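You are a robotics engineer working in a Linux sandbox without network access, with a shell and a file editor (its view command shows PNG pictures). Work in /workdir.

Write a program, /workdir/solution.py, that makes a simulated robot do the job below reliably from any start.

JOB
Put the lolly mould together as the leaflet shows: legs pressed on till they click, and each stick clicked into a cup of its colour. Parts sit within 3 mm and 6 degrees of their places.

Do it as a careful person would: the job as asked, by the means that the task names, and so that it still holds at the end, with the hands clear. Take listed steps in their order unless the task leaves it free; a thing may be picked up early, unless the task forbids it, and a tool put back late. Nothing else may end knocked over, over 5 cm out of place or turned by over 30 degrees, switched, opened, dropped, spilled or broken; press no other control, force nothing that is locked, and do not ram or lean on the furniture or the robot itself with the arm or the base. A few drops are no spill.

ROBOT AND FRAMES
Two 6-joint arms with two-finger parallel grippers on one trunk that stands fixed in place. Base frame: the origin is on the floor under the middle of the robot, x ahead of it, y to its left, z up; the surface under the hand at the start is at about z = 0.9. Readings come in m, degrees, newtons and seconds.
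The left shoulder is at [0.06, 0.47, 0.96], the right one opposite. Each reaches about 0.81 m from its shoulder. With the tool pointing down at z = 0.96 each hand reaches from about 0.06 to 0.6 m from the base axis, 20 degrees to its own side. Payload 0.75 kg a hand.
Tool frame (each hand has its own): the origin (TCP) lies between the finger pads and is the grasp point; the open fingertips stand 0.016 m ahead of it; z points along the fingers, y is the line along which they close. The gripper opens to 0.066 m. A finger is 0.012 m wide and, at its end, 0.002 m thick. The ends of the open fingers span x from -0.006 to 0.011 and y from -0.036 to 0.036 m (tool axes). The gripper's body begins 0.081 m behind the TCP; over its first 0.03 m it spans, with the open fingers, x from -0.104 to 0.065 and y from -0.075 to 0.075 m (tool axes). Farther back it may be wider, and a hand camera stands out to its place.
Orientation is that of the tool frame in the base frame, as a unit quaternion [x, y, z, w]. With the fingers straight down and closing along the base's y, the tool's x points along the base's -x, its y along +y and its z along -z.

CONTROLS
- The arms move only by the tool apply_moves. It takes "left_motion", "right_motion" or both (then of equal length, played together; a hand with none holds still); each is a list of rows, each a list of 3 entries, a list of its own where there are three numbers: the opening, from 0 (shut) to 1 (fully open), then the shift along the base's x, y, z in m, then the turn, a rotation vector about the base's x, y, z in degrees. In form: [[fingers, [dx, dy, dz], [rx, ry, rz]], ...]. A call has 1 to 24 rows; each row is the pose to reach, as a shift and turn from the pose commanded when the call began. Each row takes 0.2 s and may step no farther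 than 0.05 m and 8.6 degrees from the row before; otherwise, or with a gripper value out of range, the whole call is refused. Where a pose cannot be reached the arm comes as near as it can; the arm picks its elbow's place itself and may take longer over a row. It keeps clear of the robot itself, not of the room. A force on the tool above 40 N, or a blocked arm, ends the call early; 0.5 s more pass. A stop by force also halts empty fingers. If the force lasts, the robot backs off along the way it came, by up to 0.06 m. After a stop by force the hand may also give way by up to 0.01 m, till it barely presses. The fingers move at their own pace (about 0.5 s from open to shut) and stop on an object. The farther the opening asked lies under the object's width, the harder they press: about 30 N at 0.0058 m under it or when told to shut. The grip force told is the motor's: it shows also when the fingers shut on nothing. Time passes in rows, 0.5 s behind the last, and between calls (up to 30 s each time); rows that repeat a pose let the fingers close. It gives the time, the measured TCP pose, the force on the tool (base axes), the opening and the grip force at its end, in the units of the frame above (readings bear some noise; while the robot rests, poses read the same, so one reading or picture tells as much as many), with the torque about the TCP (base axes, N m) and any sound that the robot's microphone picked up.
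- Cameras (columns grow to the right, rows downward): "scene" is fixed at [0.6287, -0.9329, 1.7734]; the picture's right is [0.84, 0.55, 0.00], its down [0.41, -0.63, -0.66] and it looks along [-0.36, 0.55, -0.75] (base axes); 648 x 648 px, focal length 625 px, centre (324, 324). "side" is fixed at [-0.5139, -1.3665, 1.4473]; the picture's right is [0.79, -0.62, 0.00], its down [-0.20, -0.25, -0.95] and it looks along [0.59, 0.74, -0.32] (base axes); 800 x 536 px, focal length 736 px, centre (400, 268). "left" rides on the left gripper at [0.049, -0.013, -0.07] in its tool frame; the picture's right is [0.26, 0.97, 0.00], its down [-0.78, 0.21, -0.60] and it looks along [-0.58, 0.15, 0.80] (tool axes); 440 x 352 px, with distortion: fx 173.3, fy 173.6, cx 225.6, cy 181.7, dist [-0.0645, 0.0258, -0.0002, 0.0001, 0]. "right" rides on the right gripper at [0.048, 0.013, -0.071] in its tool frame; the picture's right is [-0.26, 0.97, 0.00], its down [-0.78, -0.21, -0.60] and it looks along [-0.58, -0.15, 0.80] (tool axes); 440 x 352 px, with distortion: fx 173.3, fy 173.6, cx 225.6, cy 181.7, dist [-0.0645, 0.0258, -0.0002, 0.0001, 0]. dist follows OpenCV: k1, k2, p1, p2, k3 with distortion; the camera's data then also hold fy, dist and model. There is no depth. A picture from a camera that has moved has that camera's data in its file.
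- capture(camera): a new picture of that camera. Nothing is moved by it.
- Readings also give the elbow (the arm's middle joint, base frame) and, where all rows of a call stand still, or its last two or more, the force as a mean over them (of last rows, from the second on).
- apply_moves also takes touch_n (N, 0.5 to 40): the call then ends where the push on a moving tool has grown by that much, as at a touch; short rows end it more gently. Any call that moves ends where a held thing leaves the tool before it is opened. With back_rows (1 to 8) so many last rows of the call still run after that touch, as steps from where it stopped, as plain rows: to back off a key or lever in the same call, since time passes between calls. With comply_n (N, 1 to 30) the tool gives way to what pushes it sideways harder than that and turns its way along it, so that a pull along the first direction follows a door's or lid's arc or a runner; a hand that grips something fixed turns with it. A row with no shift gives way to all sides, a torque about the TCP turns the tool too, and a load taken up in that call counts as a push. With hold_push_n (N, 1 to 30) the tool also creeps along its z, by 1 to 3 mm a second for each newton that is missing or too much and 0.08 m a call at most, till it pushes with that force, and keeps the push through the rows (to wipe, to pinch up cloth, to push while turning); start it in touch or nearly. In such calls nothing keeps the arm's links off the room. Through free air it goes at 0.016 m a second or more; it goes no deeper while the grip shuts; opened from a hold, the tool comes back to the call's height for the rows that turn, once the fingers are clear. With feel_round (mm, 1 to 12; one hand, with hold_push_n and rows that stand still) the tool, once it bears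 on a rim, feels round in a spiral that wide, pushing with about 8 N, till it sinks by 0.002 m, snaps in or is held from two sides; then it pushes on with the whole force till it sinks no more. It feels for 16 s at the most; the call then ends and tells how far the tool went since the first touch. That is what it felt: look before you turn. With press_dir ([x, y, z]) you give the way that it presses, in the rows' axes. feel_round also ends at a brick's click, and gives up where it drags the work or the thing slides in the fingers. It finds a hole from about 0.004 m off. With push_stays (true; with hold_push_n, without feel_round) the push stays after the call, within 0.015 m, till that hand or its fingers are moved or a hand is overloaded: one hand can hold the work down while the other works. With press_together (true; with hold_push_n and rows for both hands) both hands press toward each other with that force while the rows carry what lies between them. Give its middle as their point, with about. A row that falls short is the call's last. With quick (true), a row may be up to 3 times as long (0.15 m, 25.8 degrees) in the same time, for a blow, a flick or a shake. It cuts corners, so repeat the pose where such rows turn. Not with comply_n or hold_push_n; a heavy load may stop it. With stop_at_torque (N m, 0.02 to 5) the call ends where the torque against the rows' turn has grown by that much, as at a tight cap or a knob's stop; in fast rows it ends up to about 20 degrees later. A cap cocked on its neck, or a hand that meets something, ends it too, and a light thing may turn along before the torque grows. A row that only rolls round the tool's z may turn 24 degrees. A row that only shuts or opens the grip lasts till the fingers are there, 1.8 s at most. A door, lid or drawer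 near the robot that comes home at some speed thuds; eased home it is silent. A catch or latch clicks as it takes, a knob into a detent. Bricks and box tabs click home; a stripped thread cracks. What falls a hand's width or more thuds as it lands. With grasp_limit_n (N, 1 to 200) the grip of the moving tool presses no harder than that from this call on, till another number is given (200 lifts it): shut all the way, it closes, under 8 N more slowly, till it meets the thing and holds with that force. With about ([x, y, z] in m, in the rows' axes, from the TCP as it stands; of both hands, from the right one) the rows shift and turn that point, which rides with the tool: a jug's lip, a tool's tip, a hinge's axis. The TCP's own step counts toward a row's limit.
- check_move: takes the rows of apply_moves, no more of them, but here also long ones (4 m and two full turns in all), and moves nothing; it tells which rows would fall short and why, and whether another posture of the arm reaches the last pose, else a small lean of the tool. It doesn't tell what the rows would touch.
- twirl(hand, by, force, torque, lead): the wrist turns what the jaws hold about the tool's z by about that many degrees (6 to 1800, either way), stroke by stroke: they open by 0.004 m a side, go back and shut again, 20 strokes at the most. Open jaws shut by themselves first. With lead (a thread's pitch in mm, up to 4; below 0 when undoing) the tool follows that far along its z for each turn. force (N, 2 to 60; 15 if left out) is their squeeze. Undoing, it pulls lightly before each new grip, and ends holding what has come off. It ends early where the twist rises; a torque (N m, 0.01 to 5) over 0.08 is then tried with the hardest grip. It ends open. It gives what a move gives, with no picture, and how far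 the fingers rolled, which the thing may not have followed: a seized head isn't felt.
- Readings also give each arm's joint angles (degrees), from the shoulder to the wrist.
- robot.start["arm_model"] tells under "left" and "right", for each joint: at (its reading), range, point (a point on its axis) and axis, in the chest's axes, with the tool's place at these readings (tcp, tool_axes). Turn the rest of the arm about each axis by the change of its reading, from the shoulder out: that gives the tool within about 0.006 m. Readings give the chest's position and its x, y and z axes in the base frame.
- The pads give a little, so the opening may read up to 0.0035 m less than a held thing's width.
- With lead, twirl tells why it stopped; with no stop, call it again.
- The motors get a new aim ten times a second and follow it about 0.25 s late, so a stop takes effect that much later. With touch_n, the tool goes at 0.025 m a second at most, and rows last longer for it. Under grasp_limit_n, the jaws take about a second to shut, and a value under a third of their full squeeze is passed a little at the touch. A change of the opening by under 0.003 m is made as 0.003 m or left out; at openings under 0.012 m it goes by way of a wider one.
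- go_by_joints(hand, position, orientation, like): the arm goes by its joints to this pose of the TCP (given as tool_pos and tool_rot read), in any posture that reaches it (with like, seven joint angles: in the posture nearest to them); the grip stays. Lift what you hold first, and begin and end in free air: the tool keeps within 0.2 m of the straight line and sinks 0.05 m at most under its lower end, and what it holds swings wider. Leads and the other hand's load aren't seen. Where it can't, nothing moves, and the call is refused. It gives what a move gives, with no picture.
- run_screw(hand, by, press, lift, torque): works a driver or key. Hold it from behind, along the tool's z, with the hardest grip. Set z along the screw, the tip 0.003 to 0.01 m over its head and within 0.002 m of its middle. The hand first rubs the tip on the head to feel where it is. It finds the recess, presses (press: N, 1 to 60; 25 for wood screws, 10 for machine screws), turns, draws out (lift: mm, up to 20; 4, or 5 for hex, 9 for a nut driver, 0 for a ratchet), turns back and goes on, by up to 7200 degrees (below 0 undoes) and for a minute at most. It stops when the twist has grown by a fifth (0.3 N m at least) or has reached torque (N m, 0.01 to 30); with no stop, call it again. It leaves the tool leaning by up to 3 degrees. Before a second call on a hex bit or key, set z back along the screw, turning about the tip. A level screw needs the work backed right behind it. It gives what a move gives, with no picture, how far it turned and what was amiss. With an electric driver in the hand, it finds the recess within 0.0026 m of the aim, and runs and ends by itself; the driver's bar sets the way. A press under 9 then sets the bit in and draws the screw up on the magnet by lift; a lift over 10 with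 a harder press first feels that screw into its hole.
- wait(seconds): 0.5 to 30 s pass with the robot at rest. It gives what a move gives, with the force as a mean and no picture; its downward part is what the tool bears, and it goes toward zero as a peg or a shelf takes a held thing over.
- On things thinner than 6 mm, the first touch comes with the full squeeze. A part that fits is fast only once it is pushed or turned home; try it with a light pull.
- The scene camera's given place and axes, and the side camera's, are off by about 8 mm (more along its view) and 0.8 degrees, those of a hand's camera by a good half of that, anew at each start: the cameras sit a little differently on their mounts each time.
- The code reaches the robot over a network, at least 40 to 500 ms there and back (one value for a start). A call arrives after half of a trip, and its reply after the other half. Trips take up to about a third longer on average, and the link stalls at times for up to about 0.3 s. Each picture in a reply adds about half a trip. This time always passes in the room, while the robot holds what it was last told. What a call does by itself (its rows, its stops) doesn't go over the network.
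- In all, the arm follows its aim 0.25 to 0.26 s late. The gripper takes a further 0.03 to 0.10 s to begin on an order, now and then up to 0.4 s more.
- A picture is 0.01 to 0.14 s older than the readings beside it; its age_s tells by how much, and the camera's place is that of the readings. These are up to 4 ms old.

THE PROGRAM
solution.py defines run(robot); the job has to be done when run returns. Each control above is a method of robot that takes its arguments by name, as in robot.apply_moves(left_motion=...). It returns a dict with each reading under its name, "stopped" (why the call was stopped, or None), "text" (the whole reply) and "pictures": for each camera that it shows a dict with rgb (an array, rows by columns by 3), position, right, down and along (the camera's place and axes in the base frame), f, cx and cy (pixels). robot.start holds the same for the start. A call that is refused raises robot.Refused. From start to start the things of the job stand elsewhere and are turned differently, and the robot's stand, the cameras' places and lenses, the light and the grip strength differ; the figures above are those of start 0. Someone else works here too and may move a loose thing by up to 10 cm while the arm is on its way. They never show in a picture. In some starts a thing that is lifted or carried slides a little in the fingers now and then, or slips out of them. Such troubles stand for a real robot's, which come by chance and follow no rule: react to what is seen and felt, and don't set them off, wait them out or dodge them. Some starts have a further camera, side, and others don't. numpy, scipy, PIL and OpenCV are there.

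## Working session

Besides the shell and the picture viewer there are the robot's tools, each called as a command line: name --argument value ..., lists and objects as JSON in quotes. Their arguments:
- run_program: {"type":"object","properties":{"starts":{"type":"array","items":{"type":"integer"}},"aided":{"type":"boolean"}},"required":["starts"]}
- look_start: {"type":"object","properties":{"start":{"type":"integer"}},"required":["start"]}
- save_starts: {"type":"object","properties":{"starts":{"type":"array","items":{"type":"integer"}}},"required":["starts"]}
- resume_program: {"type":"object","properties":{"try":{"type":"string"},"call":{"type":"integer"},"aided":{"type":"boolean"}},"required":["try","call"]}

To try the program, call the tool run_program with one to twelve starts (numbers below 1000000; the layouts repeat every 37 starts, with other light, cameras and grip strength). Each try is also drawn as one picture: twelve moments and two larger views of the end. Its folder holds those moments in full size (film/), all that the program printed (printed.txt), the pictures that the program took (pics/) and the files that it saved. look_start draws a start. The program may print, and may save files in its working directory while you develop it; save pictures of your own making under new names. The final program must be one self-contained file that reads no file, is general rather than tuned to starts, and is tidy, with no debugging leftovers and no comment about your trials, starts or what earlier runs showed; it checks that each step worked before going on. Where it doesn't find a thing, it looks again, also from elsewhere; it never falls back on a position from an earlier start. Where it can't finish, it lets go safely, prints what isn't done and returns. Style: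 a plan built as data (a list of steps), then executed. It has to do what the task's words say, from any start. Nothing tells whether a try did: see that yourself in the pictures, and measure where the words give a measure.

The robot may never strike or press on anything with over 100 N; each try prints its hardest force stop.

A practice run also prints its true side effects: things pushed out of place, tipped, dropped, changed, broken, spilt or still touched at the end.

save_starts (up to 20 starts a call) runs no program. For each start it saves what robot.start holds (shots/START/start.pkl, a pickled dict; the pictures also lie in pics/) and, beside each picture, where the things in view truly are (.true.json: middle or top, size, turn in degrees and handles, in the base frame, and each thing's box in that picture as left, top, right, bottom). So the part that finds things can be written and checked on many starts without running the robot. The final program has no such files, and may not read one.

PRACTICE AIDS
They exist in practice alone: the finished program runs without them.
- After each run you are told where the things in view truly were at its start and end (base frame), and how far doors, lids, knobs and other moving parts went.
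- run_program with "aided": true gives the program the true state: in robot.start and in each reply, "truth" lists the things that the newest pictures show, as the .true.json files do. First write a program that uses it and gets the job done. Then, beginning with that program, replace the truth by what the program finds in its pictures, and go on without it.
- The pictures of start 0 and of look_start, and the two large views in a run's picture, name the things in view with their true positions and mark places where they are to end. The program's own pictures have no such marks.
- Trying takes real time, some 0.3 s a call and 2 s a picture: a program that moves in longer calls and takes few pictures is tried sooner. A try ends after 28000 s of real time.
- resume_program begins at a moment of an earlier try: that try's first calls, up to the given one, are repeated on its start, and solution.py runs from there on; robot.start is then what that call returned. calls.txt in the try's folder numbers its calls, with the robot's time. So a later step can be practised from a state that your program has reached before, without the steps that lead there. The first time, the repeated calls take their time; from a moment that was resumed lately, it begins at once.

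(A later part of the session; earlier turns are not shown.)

View /workdir/v/m0.png

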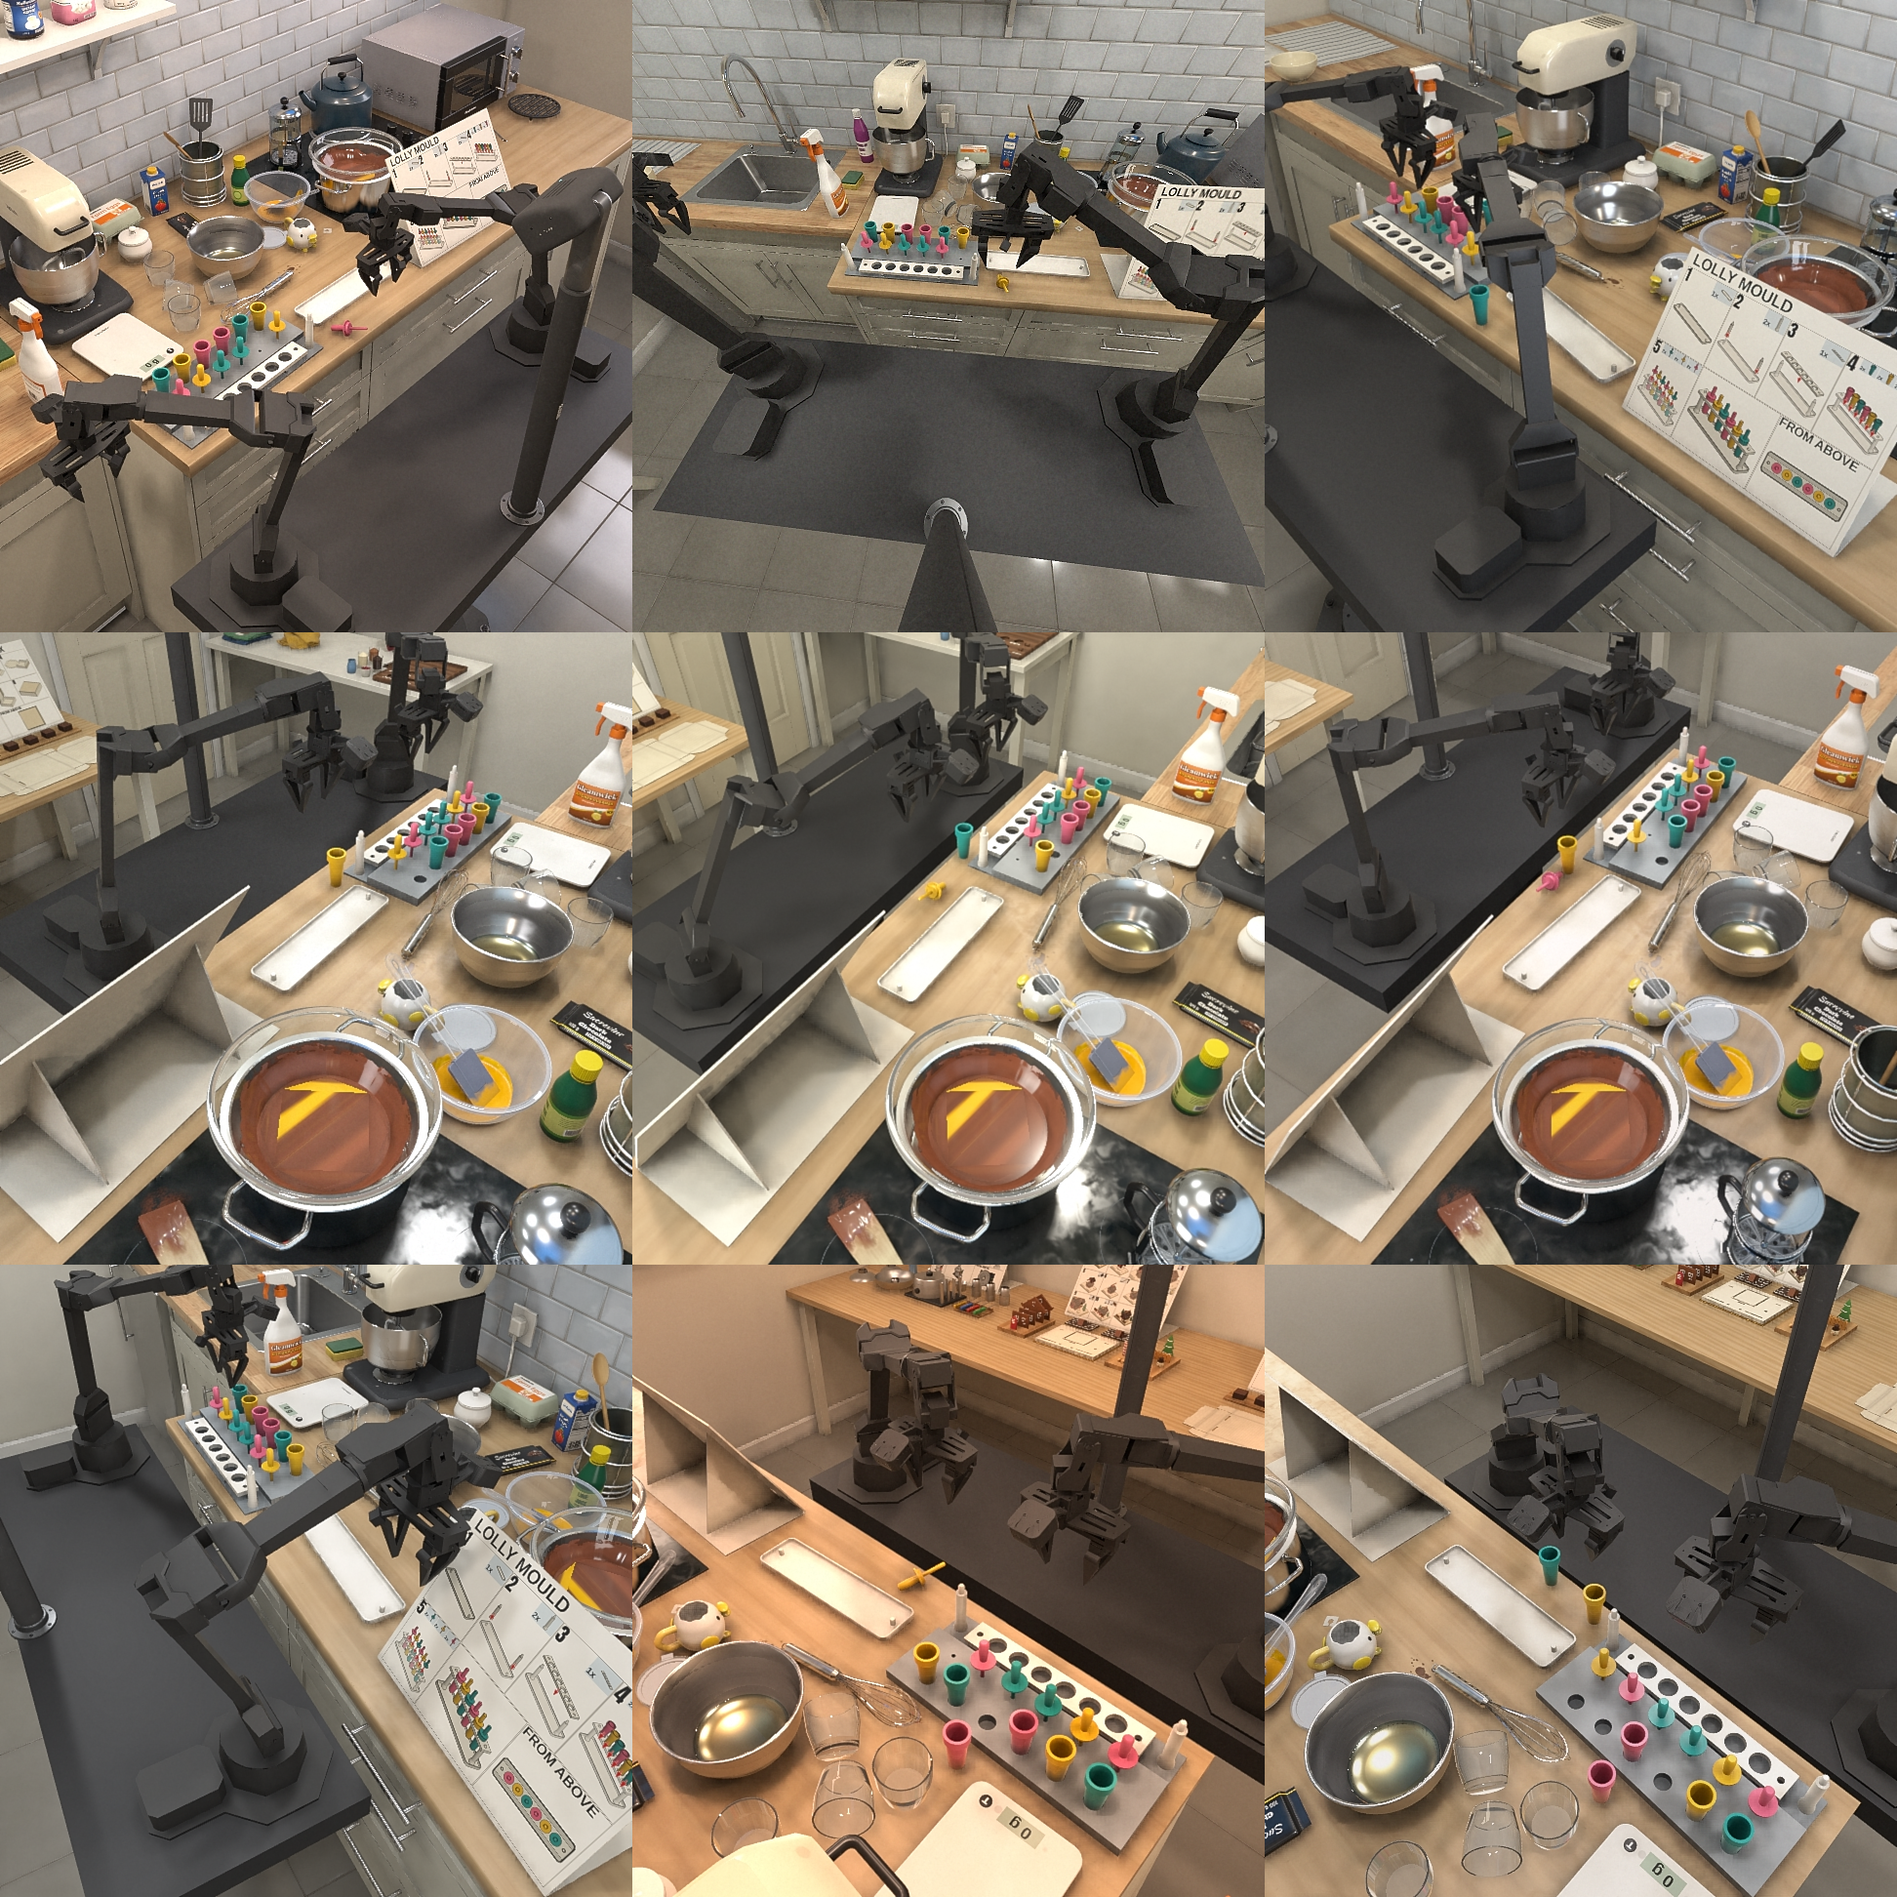

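```bash
cd /workdir; python3 -c "
import pickle,numpy as np
np.set_printoptions(precision=2,suppress=True)
for s in range(37):
    d=pickle.load(open(f'shots/{s}/start.pkl','rb'))
    p=d['pictures']
    print(s,len(p),'L',np.array(d['left_tool_pos']),np.array(d['left_tool_rot']),'R',np.array(d['right_tool_pos']),np.array(d['right_tool_rot']),'sc',p['scene']['position'],round(p['scene']['f']), 'f',p['left']['f'],p['right']['f'],p['left']['rgb'].shape[:2], np.array(d['arm_model']['left']['point'][1]))
"
python3 -c "
from PIL import Image
import os
W=Image.new('RGB',(400*5,268*4))
for i in range(20):
    W.paste(Image.open(f'shots/{i+1}/pics/000_side.png').resize((400,268),Image.LANCZOS),((i%5)*400,(i//5)*268))
W.save('v/a.png')
"
```

```text
0 4 L [0.27 0.11 1.11] [ 0.    1.    0.01 -0.01] R [ 0.28 -0.09  1.11] [-0.    1.   -0.01 -0.01] sc [ 0.63 -0.93  1.77] 625 f 173.3 173.3 (352, 440) [0.06 0.47 0.  ]
1 4 L [0.25 0.66 1.13] [-0.    1.   -0.01 -0.01] R [ 0.27 -0.12  1.11] [-0.    1.   -0.01 -0.01] sc [-0.65  1.1   2.26] 890 f 173.3 173.3 (352, 440) [0.06 0.47 0.  ]
2 4 L [0.32 0.73 1.09] [-0.    1.   -0.01 -0.01] R [ 0.28 -0.08  1.11] [-0.    1.   -0.01 -0.01] sc [-0.13  0.01  1.49] 257 f 173.3 173.3 (352, 440) [0.06 0.47 0.  ]
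3 4 L [0.3  0.19 1.11] [ 0.    1.    0.01 -0.01] R [ 0.27 -0.09  1.11] [-0.    1.   -0.01 -0.01] sc [-0.49 -1.1   1.84] 817 f 173.3 173.3 (352, 440) [0.06 0.47 0.  ]
4 4 L [0.31 0.17 1.11] [ 0.    1.    0.01 -0.01] R [ 0.26 -0.12  1.11] [-0.    1.   -0.01 -0.01] sc [ 0.93 -0.95  1.67] 644 f 173.3 173.3 (352, 440) [0.06 0.47 0.  ]
5 4 L [0.3  0.2  1.11] [ 0.    1.    0.01 -0.01] R [ 0.28 -0.06  1.1 ] [-0.    1.   -0.01 -0.01] sc [ 0.89 -0.86  1.75] 632 f 173.3 173.3 (352, 440) [0.06 0.47 0.  ]
6 4 L [0.28 0.06 1.11] [ 0.    1.    0.01 -0.01] R [ 0.33 -0.26  1.11] [-0.    1.   -0.01 -0.01] sc [ 1.05 -1.21  2.02] 840 f 173.3 173.3 (352, 440) [0.06 0.47 0.  ]
7 4 L [0.3  0.19 1.13] [ 0.    1.    0.01 -0.01] R [ 0.3  -0.47  1.16] [ 0.    1.    0.   -0.01] sc [-0.11 -0.95  1.73] 653 f 173.3 173.3 (352, 440) [0.06 0.47 0.  ]
8 4 L [0.29 0.2  1.11] [ 0.    1.    0.01 -0.01] R [ 0.28 -0.07  1.11] [-0.    1.   -0.01 -0.01] sc [0.88 0.51 1.68] 633 f 173.3 173.3 (352, 440) [0.06 0.47 0.  ]
9 4 L [0.28 0.22 1.15] [ 0.    1.    0.01 -0.01] R [ 0.29 -0.04  1.1 ] [-0.    1.   -0.01 -0.01] sc [0.75 0.44 1.8 ] 643 f 173.3 173.3 (352, 440) [0.06 0.47 0.  ]
10 4 L [0.26 0.12 1.13] [ 0.    1.    0.01 -0.01] R [ 0.31 -0.16  1.11] [-0.    1.   -0.01 -0.01] sc [ 0.86 -0.44  1.92] 473 f 173.3 173.3 (352, 440) [0.06 0.47 0.  ]
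11 4 L [0.36 0.67 1.1 ] [-0.    1.   -0.01 -0.01] R [ 0.26 -0.13  1.11] [-0.    1.   -0.01 -0.  ] sc [ 0.81 -0.94  1.87] 640 f 173.3 173.3 (352, 440) [0.06 0.47 0.  ]
12 4 L [0.32 0.72 1.09] [-0.    1.   -0.01 -0.01] R [ 0.26 -0.13  1.11] [-0.    1.   -0.01 -0.01] sc [-0.27 -0.85  2.32] 838 f 173.3 173.3 (352, 440) [0.06 0.47 0.  ]
13 4 L [0.27 0.1  1.14] [ 0.    1.    0.01 -0.01] R [ 0.27 -0.1   1.11] [-0.    1.   -0.01 -0.01] sc [ 0.42 -1.05  1.74] 548 f 173.3 173.3 (352, 440) [0.06 0.47 0.  ]
14 4 L [0.28 0.76 1.1 ] [-0.    1.   -0.01 -0.01] R [ 0.28 -0.05  1.1 ] [-0.    1.   -0.01 -0.01] sc [ 0.92 -1.    1.7 ] 624 f 173.3 173.3 (352, 440) [0.06 0.47 0.  ]
15 4 L [0.31 0.18 1.11] [ 0.    1.    0.01 -0.01] R [ 0.28 -0.08  1.11] [-0.    1.   -0.01 -0.01] sc [ 0.88 -0.85  1.77] 642 f 173.3 173.3 (352, 440) [0.06 0.47 0.  ]
16 4 L [0.32 0.73 1.1 ] [-0.    1.   -0.01 -0.01] R [ 0.28 -0.07  1.11] [-0.    1.   -0.01 -0.01] sc [ 1.02 -0.78  1.94] 582 f 173.3 173.3 (352, 440) [0.06 0.47 0.  ]
17 4 L [0.3  0.19 1.11] [ 0.    1.    0.01 -0.01] R [ 0.28 -0.04  1.1 ] [-0.01  1.   -0.01 -0.01] sc [ 0.93 -0.89  1.7 ] 647 f 173.3 173.3 (352, 440) [0.06 0.47 0.  ]
18 4 L [0.27 0.1  1.11] [ 0.    1.    0.01 -0.01] R [ 0.26 -0.12  1.11] [-0.    1.   -0.01 -0.01] sc [ 0.9  -0.91  1.79] 645 f 173.3 173.3 (352, 440) [0.06 0.47 0.  ]
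19 4 L [0.29 0.21 1.15] [ 0.    1.    0.01 -0.01] R [ 0.28 -0.08  1.1 ] [-0.    1.   -0.01 -0.01] sc [ 0.77 -0.5   1.91] 487 f 173.3 173.3 (352, 440) [0.06 0.47 0.  ]
20 4 L [0.28 0.07 1.11] [ 0.    1.    0.01 -0.01] R [ 0.26 -0.12  1.11] [-0.    1.   -0.01 -0.01] sc [ 0.96 -0.91  1.8 ] 581 f 173.3 173.3 (352, 440) [0.06 0.47 0.  ]
21 4 L [0.27 0.11 1.11] [ 0.    1.    0.01 -0.01] R [ 0.27 -0.12  1.11] [-0.    1.   -0.01 -0.01] sc [0.69 0.72 2.07] 790 f 173.3 173.3 (352, 440) [0.06 0.47 0.  ]
22 4 L [0.28 0.06 1.1 ] [ 0.    1.    0.01 -0.01] R [ 0.26 -0.13  1.11] [-0.    1.   -0.01 -0.01] sc [ 0.93 -0.69  1.9 ] 549 f 173.3 173.3 (352, 440) [0.06 0.47 0.  ]
23 4 L [0.33 0.72 1.1 ] [-0.    1.   -0.01 -0.01] R [ 0.27 -0.11  1.11] [-0.    1.   -0.01 -0.01] sc [ 0.6  -0.75  2.08] 591 f 173.3 173.3 (352, 440) [0.06 0.47 0.  ]
24 4 L [0.34 0.7  1.1 ] [-0.    1.   -0.01 -0.01] R [ 0.27 -0.11  1.11] [-0.    1.   -0.01 -0.01] sc [ 1.01 -0.84  1.9 ] 626 f 173.3 173.3 (352, 440) [0.06 0.47 0.  ]
25 4 L [0.29 0.04 1.11] [ 0.    1.    0.01 -0.01] R [ 0.32 -0.27  1.11] [-0.    1.   -0.01 -0.01] sc [ 0.73 -1.05  1.74] 619 f 173.3 173.3 (352, 440) [0.06 0.47 0.  ]
26 4 L [0.28 0.08 1.13] [ 0.    1.    0.01 -0.01] R [ 0.27 -0.1   1.11] [-0.    1.   -0.01 -0.01] sc [ 0.86 -1.05  1.61] 650 f 173.3 173.3 (352, 440) [0.06 0.47 0.  ]
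27 4 L [0.33 0.26 1.11] [ 0.    1.    0.01 -0.01] R [ 0.27 -0.09  1.11] [-0.    1.   -0.01 -0.01] sc [ 0.87 -0.68  1.93] 581 f 173.3 173.3 (352, 440) [0.06 0.47 0.  ]
28 4 L [0.3  0.18 1.11] [ 0.    1.    0.01 -0.01] R [ 0.28 -0.07  1.1 ] [-0.    1.   -0.01 -0.01] sc [ 0.96 -0.72  1.89] 532 f 173.3 173.3 (352, 440) [0.06 0.47 0.  ]
29 4 L [0.36 0.68 1.09] [-0.    1.   -0.01 -0.01] R [ 0.3  -0.19  1.11] [-0.    1.   -0.01 -0.01] sc [ 0.91 -1.12  1.69] 647 f 173.3 173.3 (352, 440) [0.06 0.47 0.  ]
30 4 L [0.3  0.18 1.11] [ 0.    1.    0.01 -0.01] R [ 0.28 -0.08  1.11] [-0.    1.   -0.01 -0.01] sc [ 0.87 -0.76  1.82] 651 f 173.3 173.3 (352, 440) [0.06 0.47 0.  ]
31 4 L [0.27 0.09 1.11] [ 0.    1.    0.01 -0.01] R [ 0.26 -0.12  1.11] [-0.    1.   -0.01 -0.01] sc [ 0.93 -0.48  1.9 ] 459 f 173.3 173.3 (352, 440) [0.06 0.47 0.  ]
32 4 L [0.27 0.77 1.1 ] [-0.    1.   -0.01 -0.01] R [ 0.28 -0.07  1.11] [-0.    1.   -0.01 -0.  ] sc [ 1.14 -0.85  1.73] 641 f 173.3 173.3 (352, 440) [0.06 0.47 0.  ]
33 4 L [0.27 0.11 1.11] [ 0.    1.    0.01 -0.01] R [ 0.3  -0.18  1.11] [-0.    1.   -0.01 -0.01] sc [ 0.85 -0.69  1.86] 494 f 173.3 173.3 (352, 440) [0.06 0.47 0.  ]
34 4 L [0.29 0.2  1.11] [ 0.    1.    0.01 -0.01] R [ 0.27 -0.09  1.11] [-0.    1.   -0.01 -0.01] sc [0.73 0.44 1.83] 631 f 173.3 173.3 (352, 440) [0.06 0.47 0.  ]
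35 4 L [0.35 0.69 1.1 ] [-0.    1.   -0.01 -0.01] R [ 0.3  -0.2   1.11] [-0.    1.   -0.01 -0.01] sc [-0.4  -0.78  1.8 ] 507 f 173.3 173.3 (352, 440) [0.06 0.47 0.  ]
36 4 L [0.29 0.2  1.11] [ 0.    1.    0.01 -0.01] R [ 0.28 -0.06  1.11] [-0.    1.   -0.01 -0.01] sc [-0.12  0.    1.5 ] 265 f 173.3 173.3 (352, 440) [0.06 0.47 0.  ]
```

View /workdir/v/a.png

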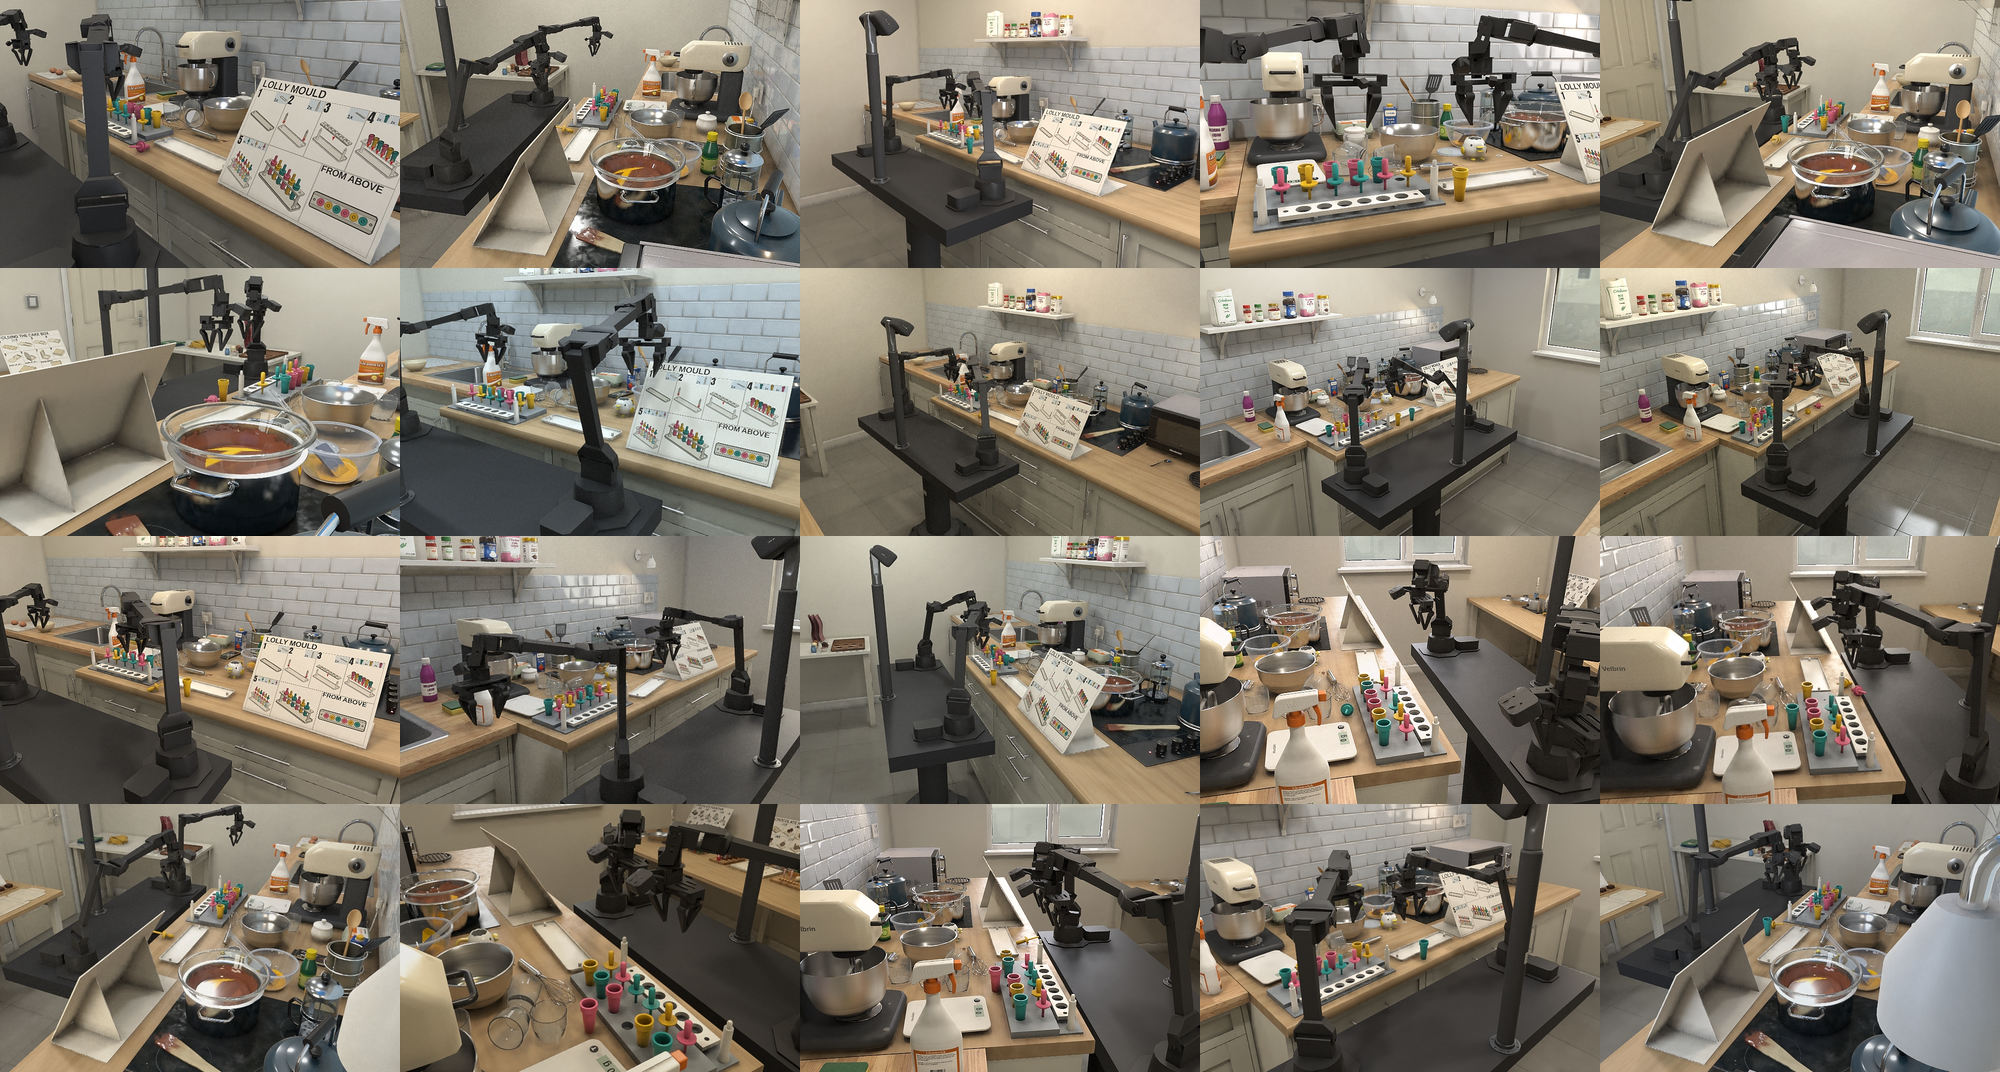

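```bash
mkdir -p /workdir/dev && cd /workdir && cat > dev/explib.py <<'EOF'
import numpy as np, pickle, time
from scipy.spatial.transform import Rotation as Rot
np.set_printoptions(precision=4, suppress=True, linewidth=200)
def toolR(az, tilt, roll=0):
    "az: heading (deg) toward which the fingers lean, tilt from straight down"
    return (Rot.from_euler('z', az, degrees=True) * Rot.from_euler('y', -tilt, degrees=True) * Rot.from_quat([0,1,0,0]) * Rot.from_euler('z', roll, degrees=True))
class X:
    def __init__(s, robot):
        s.r = robot; s.last = robot.start; s.log = []; s.grip = {'left':1.0,'right':1.0}
        s.keep('start', robot.start)
    def keep(s, tag, rep, **kw):
        d = {k:v for k,v in rep.items() if k!='pictures'}
        d['tag']=tag; d.update(kw)
        if tag.startswith('cap') or tag=='start':
            d['pictures']={c:dict(p) for c,p in rep['pictures'].items()}
        s.log.append(d)
    def pose(s,h):
        return np.array(s.last[h+'_tool_pos']), Rot.from_quat(s.last[h+'_tool_rot'])
    def rows(s,h,rows,tag='move',**kw):
        t=time.time()
        s.last=s.r.apply_moves(**{h+'_motion':rows},**kw)
        s.keep(tag,s.last,hand=h,rows=rows,kw=kw,real=time.time()-t)
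        if s.last['stopped']: print('STOP',tag,s.last['stopped'])
        return s.last
    def shift(s,h,d,rv=(0,0,0),g=None,step=0.03,hold=1,tag='move',**kw):
        if g is not None: s.grip[h]=g
        d=np.array(d,float); rv=np.array(rv,float)
        n=int(max(1,np.ceil(np.linalg.norm(d)/step),np.ceil(np.linalg.norm(rv)/8)))
        rows=[[s.grip[h],(d*(i+1)/n).tolist(),(rv*(i+1)/n).tolist()] for i in range(n)]
        rows+= [rows[-1]]*min(hold,24-n)
        return s.rows(h,rows,tag,**kw)
    def go(s,h,p,R,it=2,g=None,**kw):
        for i in range(it):
            p0,R0=s.pose(h)
            s.shift(h,np.array(p)-p0,(R*R0.inv()).as_rotvec(degrees=True),g=g,**kw)
            p0,R0=s.pose(h)
            print('go',h,i,'err mm',(p0-p)*1000,'deg',(R0*R.inv()).as_rotvec(degrees=True),'F',s.last[h+'_wrist_force'],'t',s.last['time_s'],'real %.1f'%s.log[-1]['real'])
            if s.last['stopped']: break
    def cap(s,c,tag=''):
        t=time.time()
        rep=s.r.capture(camera=c)
        s.keep('cap '+c+' '+tag,rep,state={k:v for k,v in s.last.items() if k not in('pictures','truth','text')},real=time.time()-t)
        return rep
    def save(s):
        pickle.dump(s.log,open('log.pkl','wb'))
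EOF
cat > dev/e1.py <<'EOF'
def run(robot):
    x=X(robot)
    try:
        r=x.shift('left',[0,0,0.01])
        print(r['text']); print(r.keys(), list(r['pictures'].keys()))
        r=x.cap('left'); print(r['text']); print(r.keys(), x.log[-1]['real'])
        x.go('right',[0.27,-0.25,1.10],toolR(0,0)); x.cap('right','a')
        x.go('left',[0.27,0.175,1.08],toolR(0,0)); x.cap('left','a')
        x.go('left',[0.33,0.175,1.06],toolR(0,-20)); x.cap('left','b')
        x.go('left',[0.36,0.25,1.06],toolR(-35,15)); x.cap('left','c')
        x.go('left',[0.30,0.10,1.04],toolR(0,0)); x.cap('left','d')
        x.go('left',[0.29,0.17,0.99],toolR(0,20)); x.cap('left','e')
        x.go('left',[0.29,0.17,1.06],toolR(0,20),it=1)
        x.go('left',[0.25,0.40,1.06],toolR(0,0)); x.cap('left','f')
        x.shift('left',[0,0,0],g=0.0,hold=3); x.cap('left','shut')
        x.go('right',[0.36,-0.25,1.03],toolR(0,-15)); x.cap('right','b')
        x.go('right',[0.36,-0.13,1.03],toolR(50,20)); x.cap('right','c')
        x.go('right',[0.36,-0.13,0.96],toolR(50,20)); x.cap('right','d')
        x.go('right',[0.36,-0.13,1.03],toolR(50,20),it=1)
        x.go('right',[0.25,-0.26,1.03],toolR(60,0),it=1)
        x.go('right',[0.25,-0.26,0.98],toolR(60,0)); x.cap('right','e')
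        x.shift('right',[0,0,0],g=0.5,hold=3); x.cap('right','half')
        x.shift('right',[0,0,0],g=0.0,hold=3); x.cap('right','shut')
        x.go('right',[0.36,-0.22,1.05],toolR(40,30))
        for ax in range(3):
            for sg in (1,-1,-1,1):
                for k in range(4):
                    d=np.zeros(3); d[ax]=sg*0.002
                    r=x.shift('right',d,hold=0,tag='hyst')
                    print(ax,sg,np.array(r['right_tool_pos'])*1000,np.array(r['right_joint angles']),r['right_wrist_force'],r['time_s'],'%.2f'%x.log[-1]['real'])
        print(robot.check_move(right_motion=[[1,[0.4,0.4,0],[0,0,0]]])['text'])
    finally:
        x.save()
EOF
cat dev/explib.py dev/e1.py > solution.py
```

```text
(no output)
```

run_program --starts '[0]' --aided true

```text
start 0: the program ran to its end; ended at 132 s after 95 calls; force stops 0; side effects: none; picture: runs/003_start0/film.png
truly, at the start (base frame, m): mould stand middle [0.38, -0.247, 0.908], turned 93.0 degrees; holder bar middle [0.297, 0.175, 0.919], turned -88.0 degrees; lolly cup middle [0.417, 0.21, 0.943], turned -88.0 degrees; lolly cup middle [0.284, -0.1, 0.939], turned 20.0 degrees; lolly cup middle [0.412, 0.33, 0.943], turned -88.0 degrees; lolly cup middle [0.419, 0.15, 0.943], turned -88.0 degrees; lolly cup middle [0.414, 0.27, 0.943], turned -88.0 degrees; lolly cup middle [0.421, 0.09, 0.943], turned -88.0 degrees; stand leg middle [0.287, 0.366, 0.955], turned -88.0 degrees; stand leg middle [0.302, -0.016, 0.955], turned -88.0 degrees; lolly stick middle [0.362, 0.088, 0.951], turned -88.0 degrees; lolly stick middle [0.354, 0.268, 0.951], turned -88.0 degrees; lolly stick middle [0.359, 0.148, 0.951], turned -88.0 degrees; lolly stick middle [0.352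, 0.327, 0.951], turned -88.0 degrees; lolly stick middle [0.269, -0.215, 0.92], turned 123.0 degrees; lolly stick middle [0.357, 0.208, 0.951], turned -88.0 degrees
truly, at the end (base frame, m): mould stand middle [0.38, -0.247, 0.908], turned 93.0 degrees; holder bar middle [0.297, 0.175, 0.919], turned -88.0 degrees; lolly cup middle [0.417, 0.21, 0.943], turned -88.0 degrees; lolly cup middle [0.284, -0.1, 0.939], turned 20.0 degrees; lolly cup middle [0.412, 0.33, 0.943], turned -88.0 degrees; lolly cup middle [0.419, 0.15, 0.943], turned -88.0 degrees; lolly cup middle [0.414, 0.27, 0.943], turned -88.0 degrees; lolly cup middle [0.421, 0.09, 0.943], turned -88.0 degrees; stand leg middle [0.287, 0.366, 0.955], turned -88.0 degrees; stand leg middle [0.302, -0.016, 0.955], turned -88.0 degrees; lolly stick middle [0.362, 0.088, 0.951], turned -88.0 degrees; lolly stick middle [0.354, 0.268, 0.951], turned -88.0 degrees; lolly stick middle [0.359, 0.148, 0.951], turned -88.0 degrees; lolly stick middle [0.352, 0.327, 0.951], turned -88.0 degrees; lolly stick middle [0.269, -0.215, 0.92], turned 123.0 degrees; lolly stick middle [0.357, 0.208, 0.951], turned -88.0 degrees
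   0.   51.9   0. ] [4.2, 4.4, 1.6] 102.4 1.24
1 -1 [ 363.9 -221.  1050.8] [ 39.3 -12.    0.  110.1   0.2  51.9  -0.4] [4.2, 4.7, 1.8] 103.7 1.15
1 -1 [ 364.2 -222.5 1051.1] [ 39.  -12.2   0.  110.3   0.4  51.9  -0.7] [4.6, 4.8, 1.2] 104.9 2.99
1 -1 [ 364.4 -225.3 1050.8] [ 38.5 -12.4   0.  110.5   0.7  51.9  -1.4] [4.2, 3.8, 0.5] 106.2 1.24
1 1 [ 364.3 -225.4 1050.7] [ 38.5 -12.5   0.  110.5   0.7  51.9  -1.4] [4.2, 2.7, 0.6] 107.4 1.03
1 1 [ 364.  -225.2 1050.7] [ 38.6 -12.5   0.  110.6   0.5  51.9  -1.3] [0.3, -1.1, -0.3] 108.7 1.62
1 1 [ 363.3 -224.1 1050.9] [ 38.9 -12.5   0.  110.5   0.3  51.9  -0.8] [-0.8, -2.5, -2.2] 110.0 1.33
1 1 [ 362.3 -222.9 1051.4] [ 39.2 -12.5   0.  110.5   0.2  51.9  -0.5] [-3.9, -3.9, -3.1] 111.2 2.88
2 1 [ 363.  -222.4 1053.2] [ 39.2 -12.5   0.  110.2   0.2  52.1  -0.5] [-2.9, -4.5, -3.2] 112.4 1.08
2 1 [ 362.7 -222.6 1053.9] [ 39.2 -12.5   0.  110.    0.1  52.5  -0.4] [-2.6, -3.6, -3.4] 113.6 1.55
2 1 [ 363.  -222.  1056.1] [ 39.2 -12.5   0.  109.5   0.1  52.8  -0.4] [-2.9, -3.9, -3.0] 114.8 1.89
2 1 [ 362.9 -222.2 1057.5] [ 39.2 -12.5   0.  109.2   0.1  53.2  -0.4] [-2.3, -2.6, -3.0] 116.0 1.43
2 -1 [ 363.1 -222.1 1057.7] [ 39.2 -12.5   0.  109.2   0.1  53.2  -0.4] [-0.3, -1.7, -0.7] 117.2 2.77
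2 -1 [ 363.9 -221.4 1058.7] [ 39.3 -12.5   0.  109.2   0.1  52.8  -0.4] [0.5, -1.0, 0.8] 118.4 1.16
2 -1 [ 364.4 -220.6 1058.3] [ 39.3 -12.5   0.  109.3   0.1  52.4  -0.3] [1.4, 0.1, 2.0] 119.6 1.36
2 -1 [ 364.  -220.4 1057.2] [ 39.3 -12.4   0.  109.6   0.1  52.2  -0.3] [2.1, -0.5, 3.0] 120.9 1.17
2 -1 [ 364.  -220.6 1054.6] [ 39.3 -12.4   0.  110.    0.1  51.6  -0.3] [1.0, 0.5, 2.5] 122.2 1.45
2 -1 [ 363.8 -220.8 1052.4] [ 39.3 -12.4   0.  110.4   0.1  51.2  -0.3] [1.2, 0.5, 2.4] 123.4 3.39
2 -1 [ 363.7 -220.8 1050.3] [ 39.3 -12.4   0.  110.8   0.1  50.8  -0.3] [0.8, -0.5, 2.6] 124.6 1.43
2 -1 [ 363.7 -220.6 1049.3] [ 39.4 -12.3   0.  111.    0.1  50.6  -0.3] [2.0, -0.9, 2.7] 125.8 1.31
2 1 [ 363.6 -220.9 1048.4] [ 39.4 -12.3   0.  111.1   0.1  50.6  -0.3] [-1.8, -1.7, -0.5] 127.0 1.12
2 1 [ 362.6 -221.5 1047.6] [ 39.4 -12.3   0.  111.1   0.1  50.9  -0.3] [-2.4, -1.7, -2.0] 128.3 1.33
2 1 [ 362.1 -221.8 1047.6] [ 39.4 -12.3   0.  111.    0.1  51.2  -0.3] [-3.0, -2.1, -2.9] 129.6 1.43
2 1 [ 362.4 -221.6 1049.7] [ 39.4 -12.3   0.  110.6   0.1  51.7  -0.3] [-1.9, -2.9, -3.8] 130.7 3.13
right hand would fall short: row 1 (row 1: the arm is stretched; short by 0.313 m and 0.0 degrees; no clear posture reaches the last pose from here)
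```

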